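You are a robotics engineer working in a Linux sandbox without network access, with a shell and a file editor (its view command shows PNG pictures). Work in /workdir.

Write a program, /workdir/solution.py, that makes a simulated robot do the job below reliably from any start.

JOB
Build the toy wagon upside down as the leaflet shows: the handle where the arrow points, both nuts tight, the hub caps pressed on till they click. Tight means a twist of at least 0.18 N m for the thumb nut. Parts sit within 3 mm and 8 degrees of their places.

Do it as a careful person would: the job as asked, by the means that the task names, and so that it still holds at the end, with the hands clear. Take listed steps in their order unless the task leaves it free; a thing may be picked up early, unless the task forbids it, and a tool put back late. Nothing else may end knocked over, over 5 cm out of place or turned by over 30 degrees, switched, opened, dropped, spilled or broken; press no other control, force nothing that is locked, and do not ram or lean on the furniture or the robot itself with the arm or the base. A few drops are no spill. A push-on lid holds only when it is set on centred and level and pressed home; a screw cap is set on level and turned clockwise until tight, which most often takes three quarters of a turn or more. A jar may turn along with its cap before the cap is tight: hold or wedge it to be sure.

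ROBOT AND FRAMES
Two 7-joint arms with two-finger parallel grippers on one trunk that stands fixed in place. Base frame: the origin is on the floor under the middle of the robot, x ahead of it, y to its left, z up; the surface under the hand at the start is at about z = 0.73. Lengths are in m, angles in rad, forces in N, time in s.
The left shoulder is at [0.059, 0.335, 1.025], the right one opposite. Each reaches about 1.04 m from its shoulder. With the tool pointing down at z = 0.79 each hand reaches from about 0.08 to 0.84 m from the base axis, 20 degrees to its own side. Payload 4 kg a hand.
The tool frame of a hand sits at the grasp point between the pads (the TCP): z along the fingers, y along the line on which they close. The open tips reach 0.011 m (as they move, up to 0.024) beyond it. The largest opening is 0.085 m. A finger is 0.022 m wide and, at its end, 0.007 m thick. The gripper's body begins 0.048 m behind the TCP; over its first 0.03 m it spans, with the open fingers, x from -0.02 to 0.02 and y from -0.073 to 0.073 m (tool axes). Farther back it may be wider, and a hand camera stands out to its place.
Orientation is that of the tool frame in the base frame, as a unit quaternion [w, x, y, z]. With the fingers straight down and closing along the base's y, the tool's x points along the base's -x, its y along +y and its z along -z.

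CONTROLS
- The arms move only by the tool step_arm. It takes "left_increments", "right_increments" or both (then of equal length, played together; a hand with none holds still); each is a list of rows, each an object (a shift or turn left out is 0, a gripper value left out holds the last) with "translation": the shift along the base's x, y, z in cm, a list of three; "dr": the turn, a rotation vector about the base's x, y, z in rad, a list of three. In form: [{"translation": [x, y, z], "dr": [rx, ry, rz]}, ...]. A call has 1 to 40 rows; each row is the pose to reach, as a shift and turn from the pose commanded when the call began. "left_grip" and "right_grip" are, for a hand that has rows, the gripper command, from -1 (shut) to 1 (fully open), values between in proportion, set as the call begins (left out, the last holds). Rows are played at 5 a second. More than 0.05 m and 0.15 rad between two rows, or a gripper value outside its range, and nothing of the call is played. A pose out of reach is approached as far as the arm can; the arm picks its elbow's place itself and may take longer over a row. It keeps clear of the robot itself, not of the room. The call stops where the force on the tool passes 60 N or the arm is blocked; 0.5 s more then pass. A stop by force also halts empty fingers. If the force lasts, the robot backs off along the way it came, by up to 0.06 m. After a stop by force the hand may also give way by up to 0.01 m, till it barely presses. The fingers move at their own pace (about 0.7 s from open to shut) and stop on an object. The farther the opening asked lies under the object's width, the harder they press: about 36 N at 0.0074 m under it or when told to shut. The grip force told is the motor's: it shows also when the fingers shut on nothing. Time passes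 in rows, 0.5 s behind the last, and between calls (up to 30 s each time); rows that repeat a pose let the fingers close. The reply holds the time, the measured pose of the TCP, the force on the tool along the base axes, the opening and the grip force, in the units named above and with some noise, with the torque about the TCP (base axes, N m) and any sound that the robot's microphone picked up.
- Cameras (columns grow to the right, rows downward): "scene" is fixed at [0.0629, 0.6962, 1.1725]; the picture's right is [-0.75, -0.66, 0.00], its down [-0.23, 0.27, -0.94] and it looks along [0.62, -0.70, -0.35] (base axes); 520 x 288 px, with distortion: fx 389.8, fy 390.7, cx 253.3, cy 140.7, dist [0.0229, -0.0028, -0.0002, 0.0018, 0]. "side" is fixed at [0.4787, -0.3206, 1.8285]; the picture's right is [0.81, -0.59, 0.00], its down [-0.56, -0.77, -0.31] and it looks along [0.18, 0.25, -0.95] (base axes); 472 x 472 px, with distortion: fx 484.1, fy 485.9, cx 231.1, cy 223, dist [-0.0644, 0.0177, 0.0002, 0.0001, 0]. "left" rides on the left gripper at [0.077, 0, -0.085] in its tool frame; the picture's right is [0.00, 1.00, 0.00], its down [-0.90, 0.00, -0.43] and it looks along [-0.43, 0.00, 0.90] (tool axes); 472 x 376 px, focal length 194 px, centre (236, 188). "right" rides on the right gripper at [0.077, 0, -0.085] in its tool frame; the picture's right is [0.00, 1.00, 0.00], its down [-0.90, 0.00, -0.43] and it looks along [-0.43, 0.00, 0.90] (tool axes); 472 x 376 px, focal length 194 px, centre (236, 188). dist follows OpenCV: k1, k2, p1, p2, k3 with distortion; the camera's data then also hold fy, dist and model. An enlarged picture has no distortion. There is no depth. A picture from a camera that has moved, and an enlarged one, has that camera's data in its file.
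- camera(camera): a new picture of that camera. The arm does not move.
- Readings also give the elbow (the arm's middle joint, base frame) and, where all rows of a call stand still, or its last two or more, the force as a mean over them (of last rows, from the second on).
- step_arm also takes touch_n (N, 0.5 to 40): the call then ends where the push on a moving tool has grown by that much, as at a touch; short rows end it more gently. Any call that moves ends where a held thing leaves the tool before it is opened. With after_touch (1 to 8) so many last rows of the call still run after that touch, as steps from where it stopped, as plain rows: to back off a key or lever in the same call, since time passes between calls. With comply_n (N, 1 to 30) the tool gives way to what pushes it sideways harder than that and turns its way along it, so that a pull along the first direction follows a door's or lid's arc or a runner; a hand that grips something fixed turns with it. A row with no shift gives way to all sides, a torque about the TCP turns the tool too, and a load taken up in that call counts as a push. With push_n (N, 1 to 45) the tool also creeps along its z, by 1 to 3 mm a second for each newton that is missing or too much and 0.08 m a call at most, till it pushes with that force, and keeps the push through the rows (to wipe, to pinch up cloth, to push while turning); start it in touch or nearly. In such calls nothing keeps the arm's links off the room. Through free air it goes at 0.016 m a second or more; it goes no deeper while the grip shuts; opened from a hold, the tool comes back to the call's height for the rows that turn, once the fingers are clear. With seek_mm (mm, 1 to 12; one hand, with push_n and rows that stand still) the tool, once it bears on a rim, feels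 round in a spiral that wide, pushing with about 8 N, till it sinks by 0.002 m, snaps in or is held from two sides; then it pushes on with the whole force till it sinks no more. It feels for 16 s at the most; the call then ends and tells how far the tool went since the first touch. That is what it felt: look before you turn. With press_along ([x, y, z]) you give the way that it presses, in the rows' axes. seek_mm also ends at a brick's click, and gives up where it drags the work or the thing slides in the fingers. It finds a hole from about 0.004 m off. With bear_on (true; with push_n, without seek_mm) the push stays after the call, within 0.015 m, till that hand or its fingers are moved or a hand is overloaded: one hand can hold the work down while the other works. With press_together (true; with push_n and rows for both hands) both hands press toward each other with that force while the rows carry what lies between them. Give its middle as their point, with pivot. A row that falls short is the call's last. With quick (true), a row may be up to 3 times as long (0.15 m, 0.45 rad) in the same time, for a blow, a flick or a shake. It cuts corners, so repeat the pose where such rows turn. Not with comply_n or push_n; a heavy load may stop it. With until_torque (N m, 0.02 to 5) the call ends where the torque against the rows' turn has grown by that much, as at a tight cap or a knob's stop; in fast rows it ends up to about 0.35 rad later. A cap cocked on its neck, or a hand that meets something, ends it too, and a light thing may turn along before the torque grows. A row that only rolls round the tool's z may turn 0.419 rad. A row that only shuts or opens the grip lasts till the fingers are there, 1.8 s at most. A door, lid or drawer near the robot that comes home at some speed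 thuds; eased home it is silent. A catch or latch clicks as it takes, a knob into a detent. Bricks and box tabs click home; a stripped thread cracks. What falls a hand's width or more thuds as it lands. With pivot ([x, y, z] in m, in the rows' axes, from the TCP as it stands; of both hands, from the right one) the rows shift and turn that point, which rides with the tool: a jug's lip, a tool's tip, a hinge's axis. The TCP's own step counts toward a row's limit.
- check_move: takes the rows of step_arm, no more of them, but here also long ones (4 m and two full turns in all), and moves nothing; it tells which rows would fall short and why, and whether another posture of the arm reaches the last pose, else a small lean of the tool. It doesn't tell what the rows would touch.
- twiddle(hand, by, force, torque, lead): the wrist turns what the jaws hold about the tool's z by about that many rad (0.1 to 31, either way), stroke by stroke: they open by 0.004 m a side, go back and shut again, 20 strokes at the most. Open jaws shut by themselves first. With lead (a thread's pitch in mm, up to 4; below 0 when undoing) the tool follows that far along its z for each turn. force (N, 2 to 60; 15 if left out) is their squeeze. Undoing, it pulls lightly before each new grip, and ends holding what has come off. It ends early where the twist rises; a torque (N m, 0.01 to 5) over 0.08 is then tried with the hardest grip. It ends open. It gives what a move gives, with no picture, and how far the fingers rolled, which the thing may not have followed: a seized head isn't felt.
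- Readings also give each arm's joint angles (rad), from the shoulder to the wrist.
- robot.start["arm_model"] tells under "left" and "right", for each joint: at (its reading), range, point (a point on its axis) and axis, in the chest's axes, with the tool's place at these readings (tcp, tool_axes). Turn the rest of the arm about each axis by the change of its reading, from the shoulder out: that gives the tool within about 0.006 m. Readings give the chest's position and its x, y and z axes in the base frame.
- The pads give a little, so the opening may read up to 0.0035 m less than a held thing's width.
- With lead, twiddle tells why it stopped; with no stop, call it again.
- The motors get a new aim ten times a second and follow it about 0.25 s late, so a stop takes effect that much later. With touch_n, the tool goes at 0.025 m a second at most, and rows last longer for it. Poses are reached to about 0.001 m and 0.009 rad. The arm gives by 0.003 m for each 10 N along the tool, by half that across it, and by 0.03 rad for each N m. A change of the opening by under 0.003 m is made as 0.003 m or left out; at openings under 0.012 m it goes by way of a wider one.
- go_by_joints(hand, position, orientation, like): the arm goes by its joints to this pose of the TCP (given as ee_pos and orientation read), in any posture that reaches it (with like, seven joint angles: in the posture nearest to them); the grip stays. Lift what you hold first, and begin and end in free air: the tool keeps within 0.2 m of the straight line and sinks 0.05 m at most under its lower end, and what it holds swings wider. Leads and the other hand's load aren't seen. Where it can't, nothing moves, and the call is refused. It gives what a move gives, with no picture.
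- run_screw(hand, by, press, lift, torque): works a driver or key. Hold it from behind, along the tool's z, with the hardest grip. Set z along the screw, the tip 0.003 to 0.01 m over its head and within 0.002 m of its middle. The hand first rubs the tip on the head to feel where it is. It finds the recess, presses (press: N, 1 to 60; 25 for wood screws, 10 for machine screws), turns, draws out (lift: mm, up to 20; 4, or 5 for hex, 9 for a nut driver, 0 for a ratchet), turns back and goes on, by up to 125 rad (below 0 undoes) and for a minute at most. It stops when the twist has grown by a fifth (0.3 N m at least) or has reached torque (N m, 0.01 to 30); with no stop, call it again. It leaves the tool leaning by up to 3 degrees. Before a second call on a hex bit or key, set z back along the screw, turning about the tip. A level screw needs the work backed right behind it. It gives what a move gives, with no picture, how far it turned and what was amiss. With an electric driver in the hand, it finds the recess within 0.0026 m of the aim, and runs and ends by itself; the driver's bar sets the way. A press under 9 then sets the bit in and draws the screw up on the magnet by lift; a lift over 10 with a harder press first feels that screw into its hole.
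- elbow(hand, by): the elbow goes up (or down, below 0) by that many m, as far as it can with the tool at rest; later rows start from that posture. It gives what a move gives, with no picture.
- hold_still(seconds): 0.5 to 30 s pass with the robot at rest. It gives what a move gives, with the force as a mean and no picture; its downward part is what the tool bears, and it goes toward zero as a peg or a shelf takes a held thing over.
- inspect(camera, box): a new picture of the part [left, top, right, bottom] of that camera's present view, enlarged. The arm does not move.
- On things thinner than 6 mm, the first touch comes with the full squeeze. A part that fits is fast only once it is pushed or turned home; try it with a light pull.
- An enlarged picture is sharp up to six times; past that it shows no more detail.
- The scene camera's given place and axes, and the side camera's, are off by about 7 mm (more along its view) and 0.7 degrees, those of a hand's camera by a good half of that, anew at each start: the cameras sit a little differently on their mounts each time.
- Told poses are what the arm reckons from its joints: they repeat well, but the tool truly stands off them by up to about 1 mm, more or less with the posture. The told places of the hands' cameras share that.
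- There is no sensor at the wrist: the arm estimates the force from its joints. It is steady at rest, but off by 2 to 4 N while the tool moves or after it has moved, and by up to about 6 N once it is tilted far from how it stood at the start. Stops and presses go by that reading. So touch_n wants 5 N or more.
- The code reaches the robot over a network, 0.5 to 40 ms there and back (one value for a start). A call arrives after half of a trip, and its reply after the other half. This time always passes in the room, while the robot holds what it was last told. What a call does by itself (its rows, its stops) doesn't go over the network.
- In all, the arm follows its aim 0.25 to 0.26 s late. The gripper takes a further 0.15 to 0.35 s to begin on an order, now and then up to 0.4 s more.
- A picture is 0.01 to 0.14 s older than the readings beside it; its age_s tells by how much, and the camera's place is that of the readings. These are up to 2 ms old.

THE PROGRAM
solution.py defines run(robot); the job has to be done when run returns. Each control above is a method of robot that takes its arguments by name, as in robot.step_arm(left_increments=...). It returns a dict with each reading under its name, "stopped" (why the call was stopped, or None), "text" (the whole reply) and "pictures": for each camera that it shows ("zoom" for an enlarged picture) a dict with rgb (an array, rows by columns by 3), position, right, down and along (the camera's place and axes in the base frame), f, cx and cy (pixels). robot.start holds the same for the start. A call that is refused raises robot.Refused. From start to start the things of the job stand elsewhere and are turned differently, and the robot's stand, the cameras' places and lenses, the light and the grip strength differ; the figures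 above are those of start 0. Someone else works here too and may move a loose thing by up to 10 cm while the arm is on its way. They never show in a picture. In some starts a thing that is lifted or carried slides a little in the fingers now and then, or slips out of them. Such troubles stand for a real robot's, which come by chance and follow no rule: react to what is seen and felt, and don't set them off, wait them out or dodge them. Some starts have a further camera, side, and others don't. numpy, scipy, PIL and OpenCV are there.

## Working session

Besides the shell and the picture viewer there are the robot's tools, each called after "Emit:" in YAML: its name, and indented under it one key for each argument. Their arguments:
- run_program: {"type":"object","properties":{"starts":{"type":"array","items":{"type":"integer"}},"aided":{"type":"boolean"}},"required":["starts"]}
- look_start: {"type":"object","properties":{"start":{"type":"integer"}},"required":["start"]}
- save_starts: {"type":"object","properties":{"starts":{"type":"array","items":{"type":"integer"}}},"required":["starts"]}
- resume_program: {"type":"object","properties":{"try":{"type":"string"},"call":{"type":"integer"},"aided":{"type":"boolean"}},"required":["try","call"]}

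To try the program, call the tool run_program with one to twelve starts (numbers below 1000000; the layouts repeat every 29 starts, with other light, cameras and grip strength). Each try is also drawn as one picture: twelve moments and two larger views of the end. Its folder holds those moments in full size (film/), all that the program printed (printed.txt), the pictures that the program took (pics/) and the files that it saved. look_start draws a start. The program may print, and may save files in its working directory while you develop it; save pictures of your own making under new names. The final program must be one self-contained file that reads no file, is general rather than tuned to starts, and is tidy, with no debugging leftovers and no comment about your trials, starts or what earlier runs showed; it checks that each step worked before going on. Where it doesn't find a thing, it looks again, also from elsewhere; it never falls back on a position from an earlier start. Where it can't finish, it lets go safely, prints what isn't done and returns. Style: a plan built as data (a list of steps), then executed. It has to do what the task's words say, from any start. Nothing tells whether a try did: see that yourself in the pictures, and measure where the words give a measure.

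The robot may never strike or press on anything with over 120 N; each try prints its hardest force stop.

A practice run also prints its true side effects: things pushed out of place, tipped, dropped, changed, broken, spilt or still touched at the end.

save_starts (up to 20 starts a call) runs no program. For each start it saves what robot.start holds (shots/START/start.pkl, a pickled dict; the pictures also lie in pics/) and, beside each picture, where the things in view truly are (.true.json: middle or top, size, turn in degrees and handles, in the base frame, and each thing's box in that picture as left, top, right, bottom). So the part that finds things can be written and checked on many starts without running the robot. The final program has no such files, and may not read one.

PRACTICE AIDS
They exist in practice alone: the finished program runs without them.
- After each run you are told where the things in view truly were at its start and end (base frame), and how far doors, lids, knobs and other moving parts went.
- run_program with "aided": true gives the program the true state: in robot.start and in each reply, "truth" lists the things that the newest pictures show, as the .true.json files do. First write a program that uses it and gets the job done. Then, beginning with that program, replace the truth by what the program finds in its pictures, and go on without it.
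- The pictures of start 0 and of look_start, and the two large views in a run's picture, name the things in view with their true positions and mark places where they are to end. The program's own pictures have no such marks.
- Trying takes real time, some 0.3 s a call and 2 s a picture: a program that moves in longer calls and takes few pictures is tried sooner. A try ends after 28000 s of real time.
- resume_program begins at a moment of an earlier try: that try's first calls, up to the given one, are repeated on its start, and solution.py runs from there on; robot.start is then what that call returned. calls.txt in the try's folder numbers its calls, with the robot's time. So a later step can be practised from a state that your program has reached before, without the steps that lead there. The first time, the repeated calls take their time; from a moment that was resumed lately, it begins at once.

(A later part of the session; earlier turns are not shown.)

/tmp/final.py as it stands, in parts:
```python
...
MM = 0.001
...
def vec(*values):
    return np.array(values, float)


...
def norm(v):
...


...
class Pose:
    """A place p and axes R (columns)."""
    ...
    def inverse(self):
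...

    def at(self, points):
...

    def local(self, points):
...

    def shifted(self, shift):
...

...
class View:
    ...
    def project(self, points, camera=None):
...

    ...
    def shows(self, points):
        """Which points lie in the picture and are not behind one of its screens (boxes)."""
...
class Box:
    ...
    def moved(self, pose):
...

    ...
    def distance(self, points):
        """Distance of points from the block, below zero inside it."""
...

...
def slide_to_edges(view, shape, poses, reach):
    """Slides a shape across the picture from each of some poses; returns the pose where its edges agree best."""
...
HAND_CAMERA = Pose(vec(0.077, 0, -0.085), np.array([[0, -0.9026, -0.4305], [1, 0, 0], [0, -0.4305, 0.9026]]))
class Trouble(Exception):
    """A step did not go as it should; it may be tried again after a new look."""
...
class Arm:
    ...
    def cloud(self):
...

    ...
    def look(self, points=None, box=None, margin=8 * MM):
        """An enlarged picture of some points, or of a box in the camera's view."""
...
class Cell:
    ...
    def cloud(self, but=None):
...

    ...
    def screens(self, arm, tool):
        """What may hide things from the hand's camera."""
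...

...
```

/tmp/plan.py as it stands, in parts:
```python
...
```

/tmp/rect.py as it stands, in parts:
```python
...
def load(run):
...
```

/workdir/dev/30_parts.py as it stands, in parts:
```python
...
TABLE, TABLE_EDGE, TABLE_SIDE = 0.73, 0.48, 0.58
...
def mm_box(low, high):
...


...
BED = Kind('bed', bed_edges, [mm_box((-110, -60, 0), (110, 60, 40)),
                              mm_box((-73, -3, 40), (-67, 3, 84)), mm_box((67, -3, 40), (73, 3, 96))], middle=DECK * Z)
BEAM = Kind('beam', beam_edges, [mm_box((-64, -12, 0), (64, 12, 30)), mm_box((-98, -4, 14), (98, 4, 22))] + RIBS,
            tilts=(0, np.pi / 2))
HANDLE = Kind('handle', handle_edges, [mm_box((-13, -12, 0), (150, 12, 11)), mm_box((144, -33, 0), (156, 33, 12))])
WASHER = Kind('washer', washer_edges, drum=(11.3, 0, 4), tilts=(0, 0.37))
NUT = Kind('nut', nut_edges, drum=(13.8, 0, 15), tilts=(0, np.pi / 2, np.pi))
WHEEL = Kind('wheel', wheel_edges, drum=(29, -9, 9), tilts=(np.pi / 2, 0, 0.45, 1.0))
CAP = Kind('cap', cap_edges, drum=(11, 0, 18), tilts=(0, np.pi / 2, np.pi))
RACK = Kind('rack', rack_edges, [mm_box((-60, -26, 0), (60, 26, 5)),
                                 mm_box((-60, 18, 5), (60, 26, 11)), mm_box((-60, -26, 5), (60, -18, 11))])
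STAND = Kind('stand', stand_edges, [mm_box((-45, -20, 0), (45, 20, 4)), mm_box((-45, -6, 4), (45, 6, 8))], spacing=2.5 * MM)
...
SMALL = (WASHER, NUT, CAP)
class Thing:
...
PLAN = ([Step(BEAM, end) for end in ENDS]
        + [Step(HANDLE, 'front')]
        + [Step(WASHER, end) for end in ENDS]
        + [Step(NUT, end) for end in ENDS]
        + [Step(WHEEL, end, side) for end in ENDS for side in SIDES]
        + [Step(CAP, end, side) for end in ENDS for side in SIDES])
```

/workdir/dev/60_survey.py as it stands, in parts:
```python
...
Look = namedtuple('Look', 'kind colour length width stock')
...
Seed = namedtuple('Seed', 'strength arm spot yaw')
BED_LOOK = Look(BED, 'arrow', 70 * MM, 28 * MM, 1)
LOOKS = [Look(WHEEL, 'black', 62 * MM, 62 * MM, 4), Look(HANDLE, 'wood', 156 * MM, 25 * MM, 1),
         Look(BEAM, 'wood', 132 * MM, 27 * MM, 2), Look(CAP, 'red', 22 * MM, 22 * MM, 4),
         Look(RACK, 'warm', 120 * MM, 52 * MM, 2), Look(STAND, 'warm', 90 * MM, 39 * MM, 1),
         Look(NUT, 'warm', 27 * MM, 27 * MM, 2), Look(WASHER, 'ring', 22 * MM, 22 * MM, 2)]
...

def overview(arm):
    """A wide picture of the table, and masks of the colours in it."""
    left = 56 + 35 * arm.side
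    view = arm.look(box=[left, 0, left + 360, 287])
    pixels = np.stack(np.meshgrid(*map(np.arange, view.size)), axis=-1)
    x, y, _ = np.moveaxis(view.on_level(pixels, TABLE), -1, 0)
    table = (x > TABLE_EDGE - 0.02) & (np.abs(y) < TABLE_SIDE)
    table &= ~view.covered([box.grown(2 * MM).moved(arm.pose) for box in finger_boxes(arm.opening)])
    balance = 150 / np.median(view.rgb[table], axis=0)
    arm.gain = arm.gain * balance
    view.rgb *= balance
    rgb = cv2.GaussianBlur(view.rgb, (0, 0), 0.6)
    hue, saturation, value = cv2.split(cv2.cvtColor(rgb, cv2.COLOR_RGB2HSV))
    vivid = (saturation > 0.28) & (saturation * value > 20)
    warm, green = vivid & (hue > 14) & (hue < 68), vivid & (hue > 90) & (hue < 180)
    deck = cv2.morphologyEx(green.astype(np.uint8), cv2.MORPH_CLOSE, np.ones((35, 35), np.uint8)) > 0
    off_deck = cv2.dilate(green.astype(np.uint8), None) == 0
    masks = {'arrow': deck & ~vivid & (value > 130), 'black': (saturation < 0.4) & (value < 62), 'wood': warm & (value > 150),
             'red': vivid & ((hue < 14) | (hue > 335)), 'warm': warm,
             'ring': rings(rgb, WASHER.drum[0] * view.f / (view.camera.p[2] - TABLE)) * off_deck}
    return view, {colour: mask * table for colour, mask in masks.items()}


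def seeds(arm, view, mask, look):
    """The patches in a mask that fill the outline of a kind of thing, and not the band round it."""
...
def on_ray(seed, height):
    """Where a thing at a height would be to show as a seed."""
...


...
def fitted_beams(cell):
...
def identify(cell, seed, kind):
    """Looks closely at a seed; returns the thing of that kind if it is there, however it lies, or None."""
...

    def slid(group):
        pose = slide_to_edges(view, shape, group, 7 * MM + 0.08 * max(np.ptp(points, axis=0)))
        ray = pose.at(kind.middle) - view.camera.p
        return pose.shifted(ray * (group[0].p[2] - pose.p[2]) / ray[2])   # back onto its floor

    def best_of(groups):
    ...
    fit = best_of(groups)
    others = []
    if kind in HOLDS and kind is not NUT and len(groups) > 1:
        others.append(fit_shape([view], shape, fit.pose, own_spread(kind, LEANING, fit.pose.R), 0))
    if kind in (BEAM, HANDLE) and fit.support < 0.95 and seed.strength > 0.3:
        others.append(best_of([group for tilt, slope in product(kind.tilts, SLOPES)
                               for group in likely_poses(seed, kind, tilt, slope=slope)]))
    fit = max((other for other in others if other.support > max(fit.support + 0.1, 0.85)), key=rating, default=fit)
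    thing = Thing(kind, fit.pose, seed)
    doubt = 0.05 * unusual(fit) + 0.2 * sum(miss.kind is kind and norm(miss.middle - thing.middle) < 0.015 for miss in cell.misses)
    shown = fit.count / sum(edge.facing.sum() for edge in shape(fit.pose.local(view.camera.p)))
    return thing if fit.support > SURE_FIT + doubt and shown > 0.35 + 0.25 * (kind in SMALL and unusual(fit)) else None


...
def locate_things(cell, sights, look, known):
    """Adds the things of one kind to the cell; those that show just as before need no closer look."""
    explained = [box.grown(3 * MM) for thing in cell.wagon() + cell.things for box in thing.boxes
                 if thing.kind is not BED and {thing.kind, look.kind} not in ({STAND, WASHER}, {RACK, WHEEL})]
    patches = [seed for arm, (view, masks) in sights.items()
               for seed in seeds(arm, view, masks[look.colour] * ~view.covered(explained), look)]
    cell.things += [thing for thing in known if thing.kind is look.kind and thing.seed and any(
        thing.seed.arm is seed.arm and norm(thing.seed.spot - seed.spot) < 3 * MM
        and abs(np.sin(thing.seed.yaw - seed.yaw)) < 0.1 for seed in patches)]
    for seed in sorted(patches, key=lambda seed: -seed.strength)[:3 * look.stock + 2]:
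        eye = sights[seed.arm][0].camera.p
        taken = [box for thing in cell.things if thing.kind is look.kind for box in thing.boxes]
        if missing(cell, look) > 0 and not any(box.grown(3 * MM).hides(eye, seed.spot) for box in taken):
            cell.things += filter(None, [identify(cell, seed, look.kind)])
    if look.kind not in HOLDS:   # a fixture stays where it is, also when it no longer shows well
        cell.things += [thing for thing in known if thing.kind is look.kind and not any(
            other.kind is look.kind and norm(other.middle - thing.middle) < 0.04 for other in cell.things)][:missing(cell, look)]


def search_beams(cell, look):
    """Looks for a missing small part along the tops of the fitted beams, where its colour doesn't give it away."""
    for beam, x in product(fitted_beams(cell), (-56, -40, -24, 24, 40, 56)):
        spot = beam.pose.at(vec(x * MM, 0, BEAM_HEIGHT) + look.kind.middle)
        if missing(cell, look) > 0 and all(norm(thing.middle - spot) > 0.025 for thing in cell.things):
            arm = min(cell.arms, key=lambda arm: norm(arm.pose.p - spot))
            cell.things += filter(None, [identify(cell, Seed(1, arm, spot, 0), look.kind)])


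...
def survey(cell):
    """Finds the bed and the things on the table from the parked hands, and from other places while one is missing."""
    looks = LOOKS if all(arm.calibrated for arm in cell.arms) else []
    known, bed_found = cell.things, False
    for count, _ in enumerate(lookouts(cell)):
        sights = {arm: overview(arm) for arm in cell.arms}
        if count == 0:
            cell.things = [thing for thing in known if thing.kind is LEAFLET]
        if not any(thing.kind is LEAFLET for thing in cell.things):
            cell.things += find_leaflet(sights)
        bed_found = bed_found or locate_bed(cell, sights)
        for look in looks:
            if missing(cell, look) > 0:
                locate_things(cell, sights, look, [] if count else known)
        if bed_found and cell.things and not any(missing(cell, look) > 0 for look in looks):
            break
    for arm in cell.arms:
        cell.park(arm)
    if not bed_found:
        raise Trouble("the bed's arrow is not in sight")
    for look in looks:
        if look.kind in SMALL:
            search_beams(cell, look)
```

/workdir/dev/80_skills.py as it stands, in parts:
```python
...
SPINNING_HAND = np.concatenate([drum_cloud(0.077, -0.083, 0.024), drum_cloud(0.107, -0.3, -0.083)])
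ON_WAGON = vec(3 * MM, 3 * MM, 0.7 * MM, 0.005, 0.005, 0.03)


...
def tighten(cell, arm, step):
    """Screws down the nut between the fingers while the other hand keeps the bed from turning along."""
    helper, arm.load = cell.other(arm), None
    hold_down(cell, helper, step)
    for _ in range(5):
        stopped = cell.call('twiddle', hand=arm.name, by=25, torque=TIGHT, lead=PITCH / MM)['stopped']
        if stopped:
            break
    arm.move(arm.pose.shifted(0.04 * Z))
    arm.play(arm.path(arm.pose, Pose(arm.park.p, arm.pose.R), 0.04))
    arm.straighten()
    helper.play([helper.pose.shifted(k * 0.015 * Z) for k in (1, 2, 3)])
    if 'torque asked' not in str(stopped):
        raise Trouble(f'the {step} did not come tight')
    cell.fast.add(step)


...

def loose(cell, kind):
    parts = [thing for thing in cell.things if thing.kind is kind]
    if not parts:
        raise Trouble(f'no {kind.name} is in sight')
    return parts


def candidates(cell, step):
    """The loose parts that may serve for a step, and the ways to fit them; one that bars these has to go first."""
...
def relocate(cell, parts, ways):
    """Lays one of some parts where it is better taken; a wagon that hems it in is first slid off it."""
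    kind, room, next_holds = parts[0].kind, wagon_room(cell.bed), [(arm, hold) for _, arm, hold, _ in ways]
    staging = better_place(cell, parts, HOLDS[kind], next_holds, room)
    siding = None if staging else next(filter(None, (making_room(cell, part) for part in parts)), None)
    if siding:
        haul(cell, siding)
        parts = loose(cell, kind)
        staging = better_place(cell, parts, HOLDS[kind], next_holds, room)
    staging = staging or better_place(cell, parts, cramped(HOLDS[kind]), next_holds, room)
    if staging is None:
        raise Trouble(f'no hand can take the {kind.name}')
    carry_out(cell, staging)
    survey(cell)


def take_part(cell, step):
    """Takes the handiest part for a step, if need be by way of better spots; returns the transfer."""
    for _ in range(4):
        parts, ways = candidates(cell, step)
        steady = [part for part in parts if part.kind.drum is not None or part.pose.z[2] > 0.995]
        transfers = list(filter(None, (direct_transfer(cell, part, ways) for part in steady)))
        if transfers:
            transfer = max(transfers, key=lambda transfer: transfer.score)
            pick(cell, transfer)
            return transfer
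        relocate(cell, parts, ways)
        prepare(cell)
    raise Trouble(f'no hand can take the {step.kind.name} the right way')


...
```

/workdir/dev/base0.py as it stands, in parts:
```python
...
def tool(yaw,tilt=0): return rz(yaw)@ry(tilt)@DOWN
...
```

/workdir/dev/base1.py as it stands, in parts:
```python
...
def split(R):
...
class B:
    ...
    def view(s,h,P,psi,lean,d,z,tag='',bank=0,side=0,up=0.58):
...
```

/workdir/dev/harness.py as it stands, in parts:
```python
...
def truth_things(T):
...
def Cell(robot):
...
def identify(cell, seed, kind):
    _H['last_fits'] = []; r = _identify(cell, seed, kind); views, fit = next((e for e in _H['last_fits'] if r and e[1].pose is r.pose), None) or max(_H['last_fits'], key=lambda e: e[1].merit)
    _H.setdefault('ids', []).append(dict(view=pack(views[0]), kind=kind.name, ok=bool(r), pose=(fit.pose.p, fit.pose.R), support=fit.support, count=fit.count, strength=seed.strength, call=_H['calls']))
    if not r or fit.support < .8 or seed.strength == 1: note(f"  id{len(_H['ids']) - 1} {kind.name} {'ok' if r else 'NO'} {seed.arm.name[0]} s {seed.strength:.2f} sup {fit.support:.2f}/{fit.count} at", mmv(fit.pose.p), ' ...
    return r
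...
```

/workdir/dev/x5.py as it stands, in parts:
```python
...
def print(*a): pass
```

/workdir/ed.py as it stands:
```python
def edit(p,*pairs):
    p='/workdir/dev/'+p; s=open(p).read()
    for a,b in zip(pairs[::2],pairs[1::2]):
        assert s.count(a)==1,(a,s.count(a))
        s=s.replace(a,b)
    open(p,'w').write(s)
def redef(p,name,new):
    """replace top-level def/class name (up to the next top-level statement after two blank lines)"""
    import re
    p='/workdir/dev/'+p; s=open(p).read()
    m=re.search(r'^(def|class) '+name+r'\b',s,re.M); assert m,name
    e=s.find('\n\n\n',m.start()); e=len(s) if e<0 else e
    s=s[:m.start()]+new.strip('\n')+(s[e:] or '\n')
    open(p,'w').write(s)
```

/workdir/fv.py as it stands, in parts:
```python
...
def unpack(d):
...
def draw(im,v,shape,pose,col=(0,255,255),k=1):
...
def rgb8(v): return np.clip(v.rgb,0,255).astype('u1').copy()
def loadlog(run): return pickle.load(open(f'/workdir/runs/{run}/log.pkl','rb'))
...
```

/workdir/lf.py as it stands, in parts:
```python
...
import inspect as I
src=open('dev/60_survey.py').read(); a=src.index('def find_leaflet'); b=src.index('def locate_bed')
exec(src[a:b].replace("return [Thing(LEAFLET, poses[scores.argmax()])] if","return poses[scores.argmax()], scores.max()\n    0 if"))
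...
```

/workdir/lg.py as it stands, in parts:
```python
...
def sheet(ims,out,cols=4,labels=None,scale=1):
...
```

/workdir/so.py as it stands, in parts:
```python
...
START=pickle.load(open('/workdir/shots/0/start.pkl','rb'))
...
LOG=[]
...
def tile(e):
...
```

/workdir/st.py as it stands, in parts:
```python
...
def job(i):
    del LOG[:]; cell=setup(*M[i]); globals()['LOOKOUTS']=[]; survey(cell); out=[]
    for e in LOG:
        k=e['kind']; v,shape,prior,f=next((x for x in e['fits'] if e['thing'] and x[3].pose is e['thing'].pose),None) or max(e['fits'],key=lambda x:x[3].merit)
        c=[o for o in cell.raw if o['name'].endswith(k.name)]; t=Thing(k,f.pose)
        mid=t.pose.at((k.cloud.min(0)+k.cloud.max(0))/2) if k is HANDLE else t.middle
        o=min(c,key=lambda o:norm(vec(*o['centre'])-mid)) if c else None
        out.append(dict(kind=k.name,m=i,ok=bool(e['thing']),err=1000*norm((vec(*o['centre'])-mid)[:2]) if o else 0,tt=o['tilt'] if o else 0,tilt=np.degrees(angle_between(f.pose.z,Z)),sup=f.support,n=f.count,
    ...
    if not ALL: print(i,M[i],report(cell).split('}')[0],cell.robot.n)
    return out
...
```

```bash
cd /workdir && f(){ echo == $1; grep -n -E "TROUBLE|^pick|^haul|ov[0-9]| id[0-9]+ $4" runs/034_start$1/out.txt | awk -F: "\$1>=$2 && \$1<=$3" | sed 's/  */ /g' | cut -c1-200; }; f 160 530 665 wheel; python iv.py 034_start160:wheel:567:-106:2 034_start169:handle:745:262:2
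```

```text
== 160
536: id83 wheel NO r s 0.09 sup 0.22/41 at [595.5 -89.3 759.5] tilt 1.03
539: id85 wheel NO r s 0.23 sup 0.75/55 at [ 569.5 -104.4 747.6] tilt 0.47
542: id86 wheel NO r s 0.12 sup 0.36/83 at [685.8 -42. 778.2] tilt 0.07
543: id87 wheel NO r s 0.09 sup 0.48/48 at [684.8 -84.6 759.4] tilt 0.96
544: id88 wheel NO r s 0.07 sup 0.70/136 at [ 570.9 -115.5 747.8] tilt 0.32
545: id89 wheel NO r s 0.03 sup 0.32/66 at [531.7 -83.8 751.1] tilt 0.41
546: id90 wheel NO l s -0.01 sup 0.40/48 at [688.8 38. 799.1] tilt 1.61
551: ov50 x4 ids 10 bed [596.9 -16.8] -0.8 bias [-0.4 -0.1 0. ] MISSING {'wheel': 1}
552:TROUBLE LIES [((0.529, 0.058, 0.787), 90), ((0.567, -0.106, 0.739), 0), ((0.733, 0.281, 0.764), 90), ((0.739, -0.153, 0.764), 90)]
556:pick right wheel [ 740.7 -152.3 761.9] [1.26, -0.01, -0.17] -> [526. -89.2 788. ] [1.56, 0.0, -0.0] score 1.18 [#546 cpu 196 real 1455]
583: id93 wheel NO r s 0.10 sup 0.39/113 at [575.6 -96.2 758.4] tilt 1.60
586: id94 wheel NO r s 0.20 sup 0.45/47 at [ 592.2 -100.6 758.9] tilt 1.46
589: id95 wheel NO r s 0.10 sup 0.46/50 at [678.7 -70.1 750.9] tilt 0.41
590: id96 wheel NO r s 0.02 sup 0.28/107 at [685.6 -51.1 792.3] tilt 0.36
593: id97 wheel NO r s 0.09 sup 0.24/49 at [ 540.4 -117.9 760.9] tilt 1.00
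594: id98 wheel NO r s 0.03 sup 0.49/47 at [647.9 -87.1 760. ] tilt 0.99
599: ov58 x4 ids 8 bed [597. -16.3] -0.9 bias [-0.3 -0.2 0.1] MISSING {'wheel': 1}
603:pick left wheel [734.4 280.1 760.7] [-1.68, -0.0, -0.0] -> [668.2 55.9 788. ] [-1.59, 0.0, -0.0] score 1.39 [#596 cpu 211 real 1580]
628: id101 wheel NO r s 0.10 sup 0.44/25 at [575.6 -81.5 759.9] tilt 1.01
631: id102 wheel NO r s 0.23 sup 0.60/85 at [572.9 -98.1 760.1] tilt 0.96
634: id103 wheel NO r s 0.11 sup 0.51/70 at [685.8 -72.9 739.1] tilt 0.04
635: id104 wheel NO r s 0.08 sup 0.36/81 at [686.3 -44.5 777.9] tilt 0.02
636: id105 wheel NO r s 0.06 sup 0.63/138 at [ 573.2 -120.8 747.7] tilt 0.33
637: id106 wheel NO r s 0.05 sup 0.54/59 at [625.1 -85.9 760.7] tilt 0.97
640: id107 wheel NO r s 0.09 sup 0.36/59 at [ 548. -125.6 757.7] tilt 0.99
643: ov66 x4 ids 9 bed [597.1 -17.9] -1.5 bias [-0.1 -0.2 0. ] MISSING {'wheel': 1}
647:TROUBLE fit_part no wheel is in sight
650: id110 wheel NO r s 0.10 sup 0.48/25 at [575.7 -80.8 759.8] tilt 1.01
653: id111 wheel NO r s 0.21 sup 0.66/74 at [572.8 -97.1 758.1] tilt 1.01
656: id112 wheel NO r s 0.12 sup 0.49/55 at [678.3 -71.6 751.1] tilt 0.47
657: id113 wheel NO r s 0.07 sup 0.59/136 at [ 573.1 -117.8 746.7] tilt 0.40
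658: id114 wheel NO r s 0.06 sup 0.35/137 at [690.9 -74.7 798.9] tilt 1.42
659: id115 wheel NO l s -0.02 sup 0.26/58 at [682.7 45.5 798.1] tilt 1.05
662: id116 wheel NO r s 0.09 sup 0.35/49 at [ 540.3 -120.3 760.6] tilt 1.11
```

View /tmp/a.png

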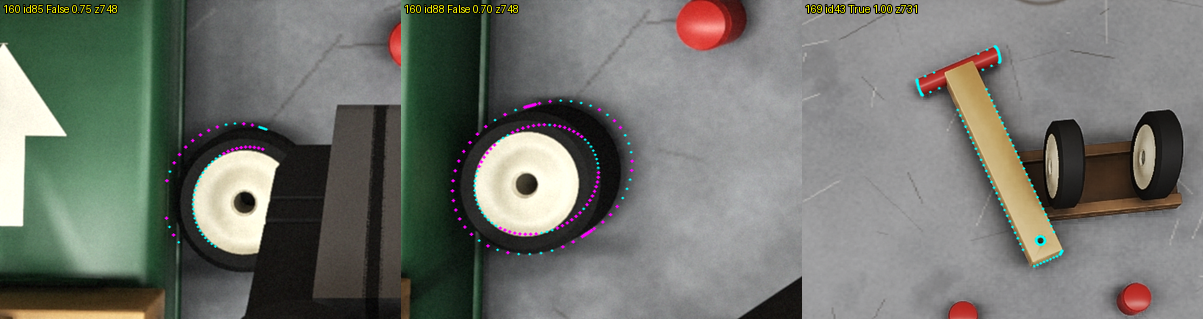

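```bash
cd /workdir && python - <<'E'
exec(open('/workdir/fv.py').read().split("if __name__")[0])
e=loadlog('034_start169')['ids'][43]; t=Thing(HANDLE,Pose(*e['pose'])); print('lowest point of the fitted handle, mm over the table:',1000*(t.cloud[:,2].min()-TABLE))
E
python - <<'E'
from ed import *
edit('60_survey.py','''    def slid(group):
        pose = slide_to_edges(view, shape, group, 7 * MM + 0.08 * max(np.ptp(points, axis=0)))
        ray = pose.at(kind.middle) - view.camera.p
        return pose.shifted(ray * (group[0].p[2] - pose.p[2]) / ray[2])   # back onto its floor
''','''    def raised(pose, by):
        ray = pose.at(kind.middle) - view.camera.p
        return pose.shifted(ray * by / ray[2])

    def slid(group):
        pose = slide_to_edges(view, shape, group, 7 * MM + 0.08 * max(np.ptp(points, axis=0)))
        return raised(pose, group[0].p[2] - pose.p[2])
''','''    thing = Thing(kind, fit.pose, seed)
''','''    thing = Thing(kind, raised(fit.pose, max(TABLE - fit.pose.at(kind.cloud)[:, 2].min(), 0)), seed)
''','''    deck = cv2.morphologyEx(green.astype(np.uint8), cv2.MORPH_CLOSE, np.ones((35, 35), np.uint8)) > 0
''','''    black = (saturation < 0.4) & (value < 62) & table
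''',"""    masks = {'arrow': deck & ~vivid & (value > 130), 'black': (saturation < 0.4) & (value < 62), 'wood': warm & (value > 150),
             'red': vivid & ((hue < 14) | (hue > 335)), 'warm': warm,
""","""    masks = {'arrow': enclosed(green) & ~vivid & (value > 130), 'tyre and hub': black | enclosed(black) & ~vivid & (value > 180),
             'wood': warm & (value > 150), 'red': vivid & ((hue < 14) | (hue > 335)), 'warm': warm,
""","Look(WHEEL, 'black',","Look(WHEEL, 'tyre and hub',",'''def overview(arm):''','''def enclosed(mask):
    """A mask with its holes and bays filled in."""
    return cv2.morphologyEx(mask.astype(np.uint8), cv2.MORPH_CLOSE, np.ones((35, 35), np.uint8)) > 0


def overview(arm):''')
E
sed -i 's/if r and e\[1\].pose is r.pose/if r and np.array_equal(e[1].pose.R, r.pose.R)/' dev/harness.py
sed -i "s/x\[3\].pose is e\['thing'\].pose/np.array_equal(x[3].pose.R,e['thing'].pose.R)/" so.py st.py
cat > ws.py <<'E'
"""wheel seeds on stored overviews, with and without the hub"""
exec(open('so.py').read().split("#MAIN")[0])
_enc=enclosed
def job(f):
    L=pickle.load(open(f,'rb')); out=[]; done=set()
    for s in L['surveys']:
        T=[t for t in s['truth'] or [] if t['name'].endswith('wheel') and t['centre'][2]<.783]
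        key=(tuple(s['tool'][0].round(2)),tuple(tuple(t['centre']) for t in T if t['tilt']<70))
        if key in done or not T or not np.any(s.get('mount',0)): continue
        done.add(key)
        class Q:
            start=START
            def inspect(_,camera,box):
                v=unpack(s['view']); P=v.told
                return {'pictures':{'zoom':dict(rgb=v.rgb,f=v.f,cx=v.centre[0]+.5,cy=v.centre[1]+.5,position=P.p,right=P.x,down=P.y,along=P.z)}}
        cell=Cell(Q()); cell.readings=dict(START); arm=cell.arms[s['arm']=='right']
        q=Rotation.from_matrix(s['tool'][1]).as_quat(); cell.readings.update({arm.name+'_ee_pos':s['tool'][0],arm.name+'_orientation':[q[3],*q[:3]],arm.name+'_grip_width':s['opening']}); arm.mount=s['mount']
        R=[]
        for e in (lambda m:m,_enc):
            globals()['enclosed']=e; view,masks=overview(arm); R.append(seeds(arm,view,masks['tyre and hub'],LOOKS[0]))
        view.screens=cell.screens(arm,arm.pose)
        for t in T:
            if view.shows(vec(*t['centre'])+.025*vec(X,Y,-X,-Y)).all():
                d=lambda s:1000*norm(on_ray(s,t['centre'][2])-t['centre']); b=[min(S,key=d) if S else None for S in R]
                out.append((t['tilt'],*[x for s in b for x in ((d(s),s.strength) if s else (99,0))],len(R[0]),len(R[1])))
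    return out
import multiprocessing as mp; cv2.setNumThreads(1)
with mp.Pool(2) as P: O=np.array(sum(P.map(job,[f for p in ('028','029','032','034') for f in glob.glob(f'/workdir/runs/{p}*/log.pkl')],1),[]))
for name,sel in (('standing',O[:,0]>70),('fallen',O[:,0]<=70)):
    print(name,sel.sum(),'seeds',O[sel,5].mean(),O[sel,6].mean())
    for k in (1,3): print('  off',np.percentile(O[sel,k],[50,90,97,100]),'strength',np.percentile(O[sel,k+1],[0,10,50]))
E
time python ws.py
```

```text
lowest point of the fitted handle, mm over the table: -5.147939232411636
standing 578 seeds 2.4653979238754324 3.019031141868512
  off [ 2.6   6.88 11.49 18.12] strength [0.1  0.16 0.24]
  off [ 2.6   6.88 11.28 18.12] strength [0.11 0.2  0.26]
fallen 14 seeds 2.9285714285714284 3.0714285714285716
  off [ 45.66 159.59 188.2  195.57] strength [0.06 0.08 0.17]
  off [ 3.18 12.98 19.7  22.68] strength [0.18 0.24 0.35]
real	1m17.702s
user	2m18.349s
sys	0m7.887s
```

```bash
cd /workdir && python - <<'E'
from ed import *
redef('80_skills.py','loose','''
def loose(cell, kind):
    """The loose parts of a kind; one that has fallen on or by the wagon has to go first, or it would be built in."""
    parts = [thing for thing in cell.things if thing.kind is kind]
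    if not parts:
        raise Trouble(f'no {kind.name} is in sight')
    return [part for part in parts if BY_THE_WAGON.moved(cell.bed).distance(part.middle) < 0] or parts
''')
edit('80_skills.py','''        parts = loose(cell, kind)
        staging''','''        parts = [min(loose(cell, kind), key=lambda thing: norm(thing.middle - part.middle)) for part in parts]
        staging''','''ON_WAGON = vec(3 * MM, 3 * MM, 0.7 * MM, 0.005, 0.005, 0.03)
''','''ON_WAGON = vec(3 * MM, 3 * MM, 0.7 * MM, 0.005, 0.005, 0.03)   # how far off a fitted beam may be
BY_THE_WAGON = mm_box((-125, -115, 0), (95, 115, 100))
''','''    for _ in range(4):
        parts, ways = candidates(cell, step)''','''    for _ in range(5):
        parts, ways = candidates(cell, step)''')
E
(time python st.py all) 2>&1 | cut -c1-250 | tail -24; python plan.py 2 7 | grep -E "TROUBLE|calls"
```

```text
bed 44 sup [1. 1. 1.] shown [1. 1. 1.] err [1.21 1.94 2.64]
wheel 88 sup [0.85 0.9  0.99] shown [0.88 0.91 0.93] err [1.46 2.55 3.41]
    near m1 0.67/0.51 t63/90 e109
handle 22 sup [0.97 1.   1.  ] shown [0.94 0.99 1.  ] err [0.82 2.01 2.16]
    near m4 0.75/0.76 t12/0 e308; m4 0.75/0.76 t12/0 e308; m8 0.67/0.66 t28/0 e251; m8 0.69/0.66 t33/0 e250; m13 0.71/0.61 t22/0 e359
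beam 43 sup [1. 1. 1.] shown [0.37 0.89 1.  ] err [0.87 1.61 1.95]
    near m8 0.80/0.86 t17/0 e25
cap 88 sup [0.88 0.97 1.  ] shown [0.45 0.8  1.  ] err [1.02 1.47 2.23]
    REJ m2 0.78/1.02 t90/0 e7
    TILT m3 0.88/1.00 t0/88 e1
rack 44 sup [0.78 0.97 0.98] shown [0.45 0.49 0.73] err [0. 0. 0.]
stand 22 sup [0.88 0.91 0.95] shown [0.84 1.   1.  ] err [0. 0. 0.]
nut 44 sup [0.9  0.92 1.  ] shown [0.83 0.83 1.  ] err [1.03 1.67 1.87]
washer 44 sup [0.83 0.87 0.94] shown [0.93 1.   1.  ] err [1.36 2.3  3.04]
    TILT m8 0.94/1.00 t21/170 e1
    near m0 0.83/0.34 t21/0 e221; m1 0.70/0.42 t1/0 e13; m3 0.70/0.69 t0/0 e13; m4 0.95/0.22 t21/0 e339; m5 0.70/0.38 t21/0 e527; m6 1.00/0.24 t21/0 e388; m8 0.78/0.10 t21/0 e495; m9 0.87/0.43 t21/0 e286; m10 0.76/0.39 t21/0 e266; m10 0.88/0.28 t21/0

real	5m22.529s
user	10m25.171s
sys	0m2.576s
  calls 361 rows 2734 cpu 23
  calls 337 rows 2506 cpu 26
```

```bash
cd /workdir && f(){ echo == $1; grep -n -E "TROUBLE|^pick|^haul|ov[0-9]| id[0-9]+ $4 ok" runs/034_start$1/out.txt | awk -F: "\$1>=$2 && \$1<=$3" | sed 's/  */ /g' | cut -c1-210; }; f 166 1090 1500 cap | head -24; f 170 945 1400 cap | head -24; grep -h -A0 "INJECTED drop of cap" runs/034_start166/out.txt runs/034_start170/out.txt; grep -h "LIES" runs/034_start166/out.txt runs/034_start170/out.txt | grep "0.011)" | cut -c1-200
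```

```text
== 166
1093: ov114 x4 ids 19 bed [641.4 73.5] -0.3 bias [ 0.4 0.5 -0. ] MISSING {'cap': 1}
1094:TROUBLE fit_part no cap is in sight
1113: id260 cap ok l s 1.00 sup 0.89/28 at [566.1 82.8 800. ] tilt 0.00
1114: ov122 x4 ids 11 bed [641.1 73.1] -0.2 bias [0.2 0.6 0. ] ODD cap [566.1 82.8 809. ] err 84 tilt 0/90
1115:haul [#1128 cpu 436 real 3026]
1148: id274 cap ok l s 1.00 sup 0.80/25 at [536.5 -5.3 770. ] tilt 0.00
1149: ov130 x4 ids 14 bed [599.8 -11.9] 1.3 bias [ 0.4 0.7 -0. ] ODD cap [536.5 -5.3 779. ] err 84 tilt 0/90
1153:TROUBLE fit_part no hand can take the cap
1175: id287 cap ok r s 1.00 sup 0.85/46 at [538.4 -26.8 811. ] tilt 1.57
1176: ov138 x4 ids 13 bed [599.6 -12. ] 1.3 bias [ 0.4 0.5 -0. ] ODD cap [529.8 -29.5 811. ] err 78 tilt 90/90 TILTED cap [529.8 -29.5 811. ] 90
1180:haul [#1202 cpu 490 real 3245]
1212: id301 cap ok l s 1.00 sup 0.78/46 at [708.6 24. 799.9] tilt 0.00
1213: ov146 x4 ids 14 bed [640.1 71.5] 0.1 bias [0.3 0.8 0.1] ODD cap [708.6 24. 808.9] err 141 tilt 0/90
1214:pick right cap [708.6 24. 799.9] [1.57, 0.78, -0.0] -> [ 620. -170. 730.] [1.75, 0.78, -0.0] score 1.78 [#1243 cpu 509 real 3359]
1219:TROUBLE pick the cap is not where it was seen
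1250: ov154 x4 ids 19 bed [640. 71.7] 0.1 bias [ 0.2 0.5 -0. ] MISSING {'cap': 1}
1251:haul [#1285 cpu 530 real 3443]
1283: id335 cap ok l s 1.00 sup 0.84/25 at [535.5 -5.7 770. ] tilt 0.00
1284: ov162 x4 ids 14 bed [598.5 -13.3] 0.9 bias [ 0.5 0.5 -0. ] ODD cap [535.5 -5.7 779. ] err 83 tilt 0/90
1288:TROUBLE fit_part no hand can take the cap
1320: ov170 x4 ids 22 bed [598.7 -13.3] 0.9 bias [ 0.3 0.8 -0. ] MISSING {'cap': 1}
1324:TROUBLE fit_part no cap is in sight
1347: id371 cap ok l s 1.00 sup 0.93/28 at [531.2 4.2 800. ] tilt 0.00
== 170
945: ov90 x4 ids 22 bed [600.4 -12.1] 3.6 bias [-0.1 0.7 0. ] MISSING {'cap': 1}
949:TROUBLE fit_part no cap is in sight
972: id199 cap ok l s 1.00 sup 0.92/26 at [530.9 1.1 800. ] tilt 0.00
973: ov98 x4 ids 14 bed [600.3 -12. ] 3.6 bias [-0.2 0.8 -0. ] ODD cap [530.9 1.1 809. ] err 75 tilt 0/90
977:haul [#966 cpu 337 real 2666]
1016: id220 cap ok r s 1.00 sup 0.80/30 at [712.2 -31.2 800. ] tilt 0.00
1017: ov106 x4 ids 21 bed [639.6 -94.4] 4.2 bias [-0.2 0.8 -0. ] ODD cap [712.2 -31.2 809. ] err 37 tilt 0/90
1018:pick left cap [712.2 -31.2 800. ] [-1.4, 0.5, 0.0] -> [710. 140. 730.] [-1.05, 0.5, -0.0] score 1.88 [#1014 cpu 367 real 2795]
1023:TROUBLE pick the cap is not where it was seen
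1054: ov114 x4 ids 19 bed [639.8 -94.4] 4.2 bias [-0.2 0.9 -0. ] MISSING {'cap': 1}
1055:haul [#1056 cpu 389 real 2880]
1086: id253 cap ok l s 1.00 sup 0.83/42 at [537.1 -1.5 811. ] tilt 1.57
1087: ov122 x4 ids 13 bed [597.9 -15.3] -1.0 bias [-0.2 0.8 0. ] ODD cap [528.4 1. 811. ] err 79 tilt 90/90 TILTED cap [528.4 1. 811. ] 90
1091:haul [#1097 cpu 408 real 2978]
1118: id262 cap ok r s 1.00 sup 0.83/60 at [ 576.6 -128.5 811. ] tilt 1.57
1119: ov130 x4 ids 9 bed [636.9 -98.3] -0.2 bias [-0.2 0.9 0. ] ODD cap [ 567.6 -128.5 811. ] err 64 tilt 90/90 TILTED cap [ 567.6 -128.5 811. ] 90
1120:pick right cap [ 576.6 -128.5 811. ] [-1.57, -0.07, -0.0] -> [ 525.5 -222.2 741. ] [0.52, 0.1, -0.0] score 1.99 [#1133 cpu 426 real 3079]
1128:TROUBLE pick the fingers did not close on the cap
1149: id273 cap ok r s 1.00 sup 0.85/60 at [ 576.7 -128.6 811. ] tilt 1.57
1150: ov138 x4 ids 10 bed [637.1 -98.5] -0.2 bias [-0.1 0.9 -0. ] ODD cap [ 567.7 -128.7 811. ] err 63 tilt 90/90 TILTED cap [ 567.7 -128.7 811. ] 90
1151:pick right cap [ 576.7 -128.6 811. ] [-1.55, -0.07, -0.0] -> [ 525.5 -222.2 741. ] [0.52, 0.1, -0.0] score 1.99 [#1169 cpu 447 real 3167]
1155: id274 cap ok r s 1.00 sup 0.84/25 at [ 567.3 -115.4 800. ] tilt 0.00
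1160:TROUBLE pick the fingers did not close on the cap
TROUBLE INJECTED drop of cap at [ 489.  -143.3  808.6]
--
TROUBLE INJECTED drop of cap at [683.8 159.9 783.7]
--
TROUBLE INJECTED drop of cap at [611.1 166.  782.1]
--
TROUBLE INJECTED drop of cap at [ 514.9  300.2 1040.5]
TROUBLE LIES [((-1.718, -1.117, 0.011), 88), ((0.527, 0.081, 0.788), 90), ((0.651, -0.204, 0.739), 0), ((0.689, 0.162, 0.739), 0)]
TROUBLE LIES [((-1.718, -1.117, 0.011), 88), ((0.527, 0.08, 0.788), 90), ((0.529, -0.106, 0.788), 90), ((0.674, 0.189, 0.739), 180)]
TROUBLE LIES [((0.401, 0.274, 0.011), 88), ((0.523, 0.076, 0.788), 90), ((0.535, -0.11, 0.788), 90), ((0.618, 0.197, 0.739), 180)]
```

```bash
cd /workdir && python - <<'E'
exec(open('/workdir/fv.py').read().split("if __name__")[0])
ims=[];labs=[]
for f in sorted(glob.glob('runs/03[34]_*/log.pkl')):
    L=pickle.load(open(f,'rb')); n={}
    for i,e in enumerate(L['ids']):
        k=globals()[e['kind'].upper()]; t=Thing(k,Pose(*e['pose']))
        if k not in SMALL or e['view']['told'][0][2]<1.05: continue
        if e['strength']==1: n[k.name]=n.get(k.name,0)+1
        if e['ok'] and (e['strength']==1 or t.middle[2]>.79):
            S=[s for s in L['surveys'] if s['call']<=e['call']][-8:]; T=[x for s in S for x in s['truth'] if x['name'].endswith(k.name)]
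            err=min(norm(t.middle-x['centre']) for x in T)*1000; v=unpack(e['view'])
            shown=e['count']/sum(x.facing.sum() for x in k.edges(t.pose.local(v.camera.p)))
            print(f[5:17],i,k.name,'s %.2f sup %.2f shown %.2f err %.0f'%(e['strength'],e['support'],shown,err),(t.middle*1000).round())
            if k is not CAP or err<8: ims.append(draw(rgb8(v),v,k.edges,t.pose)); labs.append(f[14:17]+' %d'%i)
    if n: print(f[5:17],'searches',n)
sheet(ims[:8],'/tmp/a.png',4,labs,.85)
E
```

```text
033_start154 77 nut s 1.00 sup 0.77 shown 1.00 err 3 [532. -43. 808.]
033_start154 searches {'nut': 62}
034_start166 126 cap s 1.00 sup 0.88 shown 0.38 err 87 [536.  -5. 779.]
034_start166 230 cap s 1.00 sup 0.82 shown 0.80 err 82 [531. -28. 811.]
034_start166 260 cap s 1.00 sup 0.89 shown 0.43 err 87 [566.  83. 809.]
034_start166 274 cap s 1.00 sup 0.80 shown 0.38 err 84 [537.  -5. 779.]
034_start166 287 cap s 1.00 sup 0.85 shown 0.72 err 82 [530. -30. 811.]
034_start166 301 cap s 1.00 sup 0.78 shown 0.72 err 143 [709.  24. 809.]
034_start166 335 cap s 1.00 sup 0.84 shown 0.38 err 84 [535.  -6. 779.]
034_start166 371 cap s 1.00 sup 0.93 shown 0.44 err 76 [531.   4. 809.]
034_start166 searches {'cap': 117}
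034_start168 searches {'nut': 12}
034_start169 searches {'nut': 12}
034_start170 127 cap s 1.00 sup 0.86 shown 0.91 err 65 [534. -49. 811.]
034_start170 163 cap s 1.00 sup 0.84 shown 0.91 err 65 [533. -49. 811.]
034_start170 199 cap s 1.00 sup 0.92 shown 0.41 err 78 [531.   1. 809.]
034_start170 220 cap s 1.00 sup 0.80 shown 0.46 err 42 [712. -31. 809.]
034_start170 253 cap s 1.00 sup 0.83 shown 0.66 err 82 [528.   1. 811.]
034_start170 262 cap s 1.00 sup 0.83 shown 0.94 err 68 [ 568. -129.  811.]
034_start170 273 cap s 1.00 sup 0.85 shown 0.94 err 67 [ 568. -129.  811.]
034_start170 305 cap s 1.00 sup 0.96 shown 0.43 err 78 [530. -31. 809.]
034_start170 searches {'cap': 115}
034_start171 81 nut s 1.00 sup 0.99 shown 1.00 err 2 [679. -60. 808.]
034_start171 searches {'nut': 7}
```

View /tmp/a.png

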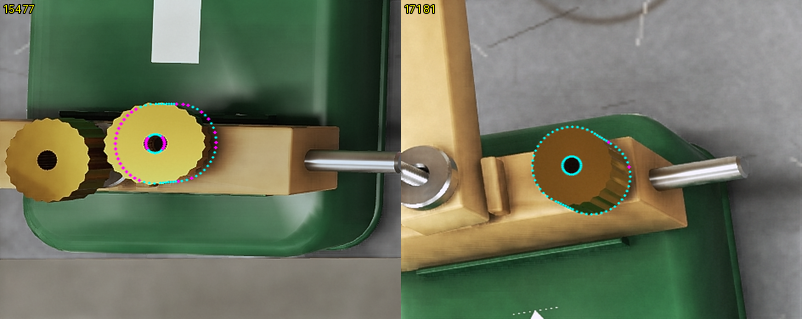

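```bash
cd /workdir && python - <<'E'
from ed import *
edit('60_survey.py',"not in ({STAND, WASHER}, {RACK, WHEEL})]","not in ({STAND, WASHER}, {RACK, WHEEL}, {BEAM, CAP})]",
'''        if look.kind in SMALL:
            search_beams''','''        if look.kind in (WASHER, NUT):
            search_beams''','"""Looks for a missing small part along','"""Looks for a missing nut or washer along')
E
cat > sb.py <<'E'
"""false washers / nuts on beams, on the stored pictures of searches"""
exec(open('so.py').read().split("#MAIN")[0])
def job(f):
    L=pickle.load(open(f,'rb')); out=[]; done=set()
    for i,e in enumerate(L['ids']):
        if e['strength']!=1 or e['view']['told'][0][2]<1.05: continue
        key=tuple(e['view']['centre'].round(-1))
        if key in done: continue
        done.add(key)
        S=[s for s in L['surveys'] if s['call']<=e['call']][-8:]; T=[t for s in S for t in s['truth']]
        v=unpack(e['view']); cell=Cell(R()); cell.readings=dict(START); arm=cell.arms[0]; tool=v.told*HAND_CAMERA.inverse(); q=Rotation.from_matrix(tool.R).as_quat()
        cell.readings.update(left_ee_pos=tool.p,left_orientation=[q[3],*q[:3]]); cell.picture=lambda *a: v
        cell.bed=next(x.pose for x in truth_things(T[::-1]) if x.kind is BED); cell.fitted=[PLAN[j] for j in S[-1]['fitted']]
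        spot=min((b.pose.at(vec(x*MM,0,.032)) for b in fitted_beams(cell) for x in (-56,-40,-24,24,40,56)),key=lambda p:norm(v.project(p)-v.size/2))
        r=identify(cell,Seed(1,arm,spot,0),WASHER); im,lab,sup=tile(LOG[-1]); del LOG[:]
        out.append((bool(r),f[-11:-8]+' %d '%i+lab,im))
    return out
import multiprocessing as mp; cv2.setNumThreads(1)
with mp.Pool(2) as P: O=sum(P.map(job,sorted(glob.glob('/workdir/runs/03[34]*/log.pkl')),1),[])
B=[o for o in O if o[0]]; print(len(B),'of',len(O),[o[1] for o in B])
if B: sheet([o[2] for o in B[:8]],'/tmp/a.png',4,[o[1] for o in B],.85)
E
python sb.py
```

```text
Traceback (most recent call last):
  File "/workdir/sb.py", line 19, in <module>
    with mp.Pool(2) as P: O=sum(P.map(job,sorted(glob.glob('/workdir/runs/03[34]*/log.pkl')),1),[])
                            ~~~^^^^^^^^^^^^^^^^^^^^^^^^^^^^^^^^^^^^^^^^^^^^^^^^^^^^^^^^^^^^^^^^^^^^
TypeError: can only concatenate list (not "NoneType") to list
```

```bash
cd /workdir && ls && cat sb.py && cat build.py && wc -l dev/*.py
```

```text
build.py
dev
dev_bak_027
dev_bak_030
dr.py
ed.py
fv.py
iv.py
lay.py
lf.py
lg.py
li.py
lint.py
mock.py
mont.py
ni.py
nv.py
pics
plan.py
pu.py
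refit.py
rf.py
rs.py
rs2.py
rs3.py
runs
sb.py
sh2.sh
shapefit.py
shots
show.sh
sl.py
so.py
solution.py
solution_031.bak
st.py
start0
tr.sh
tv.py
v.sh
ws.py
"""false washers / nuts on beams, on the stored pictures of searches"""
exec(open('so.py').read().split("#MAIN")[0])
def job(f):
    L=pickle.load(open(f,'rb')); out=[]; done=set()
    for i,e in enumerate(L['ids']):
        if e['strength']!=1 or e['view']['told'][0][2]<1.05: continue
        key=tuple(e['view']['centre'].round(-1))
        if key in done: continue
        done.add(key)
        S=[s for s in L['surveys'] if s['call']<=e['call']][-8:]; T=[t for s in S for t in s['truth']]
        v=unpack(e['view']); cell=Cell(R()); cell.readings=dict(START); arm=cell.arms[0]; tool=v.told*HAND_CAMERA.inverse(); q=Rotation.from_matrix(tool.R).as_quat()
        cell.readings.update(left_ee_pos=tool.p,left_orientation=[q[3],*q[:3]]); cell.picture=lambda *a: v
        cell.bed=next(x.pose for x in truth_things(T[::-1]) if x.kind is BED); cell.fitted=[PLAN[j] for j in S[-1]['fitted']]
        spot=min((b.pose.at(vec(x*MM,0,.032)) for b in fitted_beams(cell) for x in (-56,-40,-24,24,40,56)),key=lambda p:norm(v.project(p)-v.size/2))
        r=identify(cell,Seed(1,arm,spot,0),WASHER); im,lab,sup=tile(LOG[-1]); del LOG[:]
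        out.append((bool(r),f[-11:-8]+' %d '%i+lab,im))
    return out
import multiprocessing as mp; cv2.setNumThreads(1)
with mp.Pool(2) as P: O=sum(P.map(job,sorted(glob.glob('/workdir/runs/03[34]*/log.pkl')),1),[])
B=[o for o in O if o[0]]; print(len(B),'of',len(O),[o[1] for o in B])
if B: sheet([o[2] for o in B[:8]],'/tmp/a.png',4,[o[1] for o in B],.85)
"""build.py [final] [truth] [resume=RUN:index] [exp=file]"""
import sys,glob,pickle
a=dict((x.split('=',1)+[1])[:2] for x in sys.argv[1:])
src=''.join(open(f).read() for f in sorted(glob.glob('/workdir/dev/[0-9][0-9]_*.py')))
if 'final' not in a:
    res=None
    if 'resume' in a:
        run,i=a['resume'].split(':'); C=pickle.load(open(f'/workdir/runs/{run}/log.pkl','rb'))['checkpoints']
        res=C[int(i)] if i.lstrip('-').isdigit() else next(c for c in C if c['step']==i.replace('_',' '))
        print('resume',run,'call',res['call'],res['step'])
    src+=f"\n\nRESUME = {res!r}\nTRUTH_SURVEY = {'truth' in a}\nFAST = {'fast' in a}\n"+open('/workdir/dev/harness.py').read()
    if 'exp' in a: src+=open('/workdir/dev/'+a['exp']).read()
compile(src,'solution.py','exec')
open(a.get('out','/workdir/solution.py'),'w').write(src)
    99 dev/10_math.py
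   257 dev/20_vision.py
   180 dev/30_parts.py
   193 dev/40_arm.py
   155 dev/50_cell.py
   262 dev/60_survey.py
   204 dev/70_planner.py
   474 dev/80_skills.py
   108 dev/90_run.py
    39 dev/base0.py
    61 dev/base1.py
    28 dev/e1.py
    40 dev/e2.py
    26 dev/e3.py
   161 dev/harness.py
    18 dev/x1.py
    16 dev/x2.py
    30 dev/x3.py
    16 dev/x4.py
    40 dev/x5.py
    31 dev/x6.py
    50 dev/x7.py
    40 dev/x8.py
  2528 total
```

```bash
cd /workdir && time timeout 570 python sb.py
```

```text
Traceback (most recent call last):
  File "/workdir/sb.py", line 19, in <module>
    with mp.Pool(2) as P: O=sum(P.map(job,sorted(glob.glob('/workdir/runs/03[34]*/log.pkl')),1),[])
                            ~~~^^^^^^^^^^^^^^^^^^^^^^^^^^^^^^^^^^^^^^^^^^^^^^^^^^^^^^^^^^^^^^^^^^^^
TypeError: can only concatenate list (not "NoneType") to list

real	2m12.393s
user	3m23.949s
sys	0m2.081s
```

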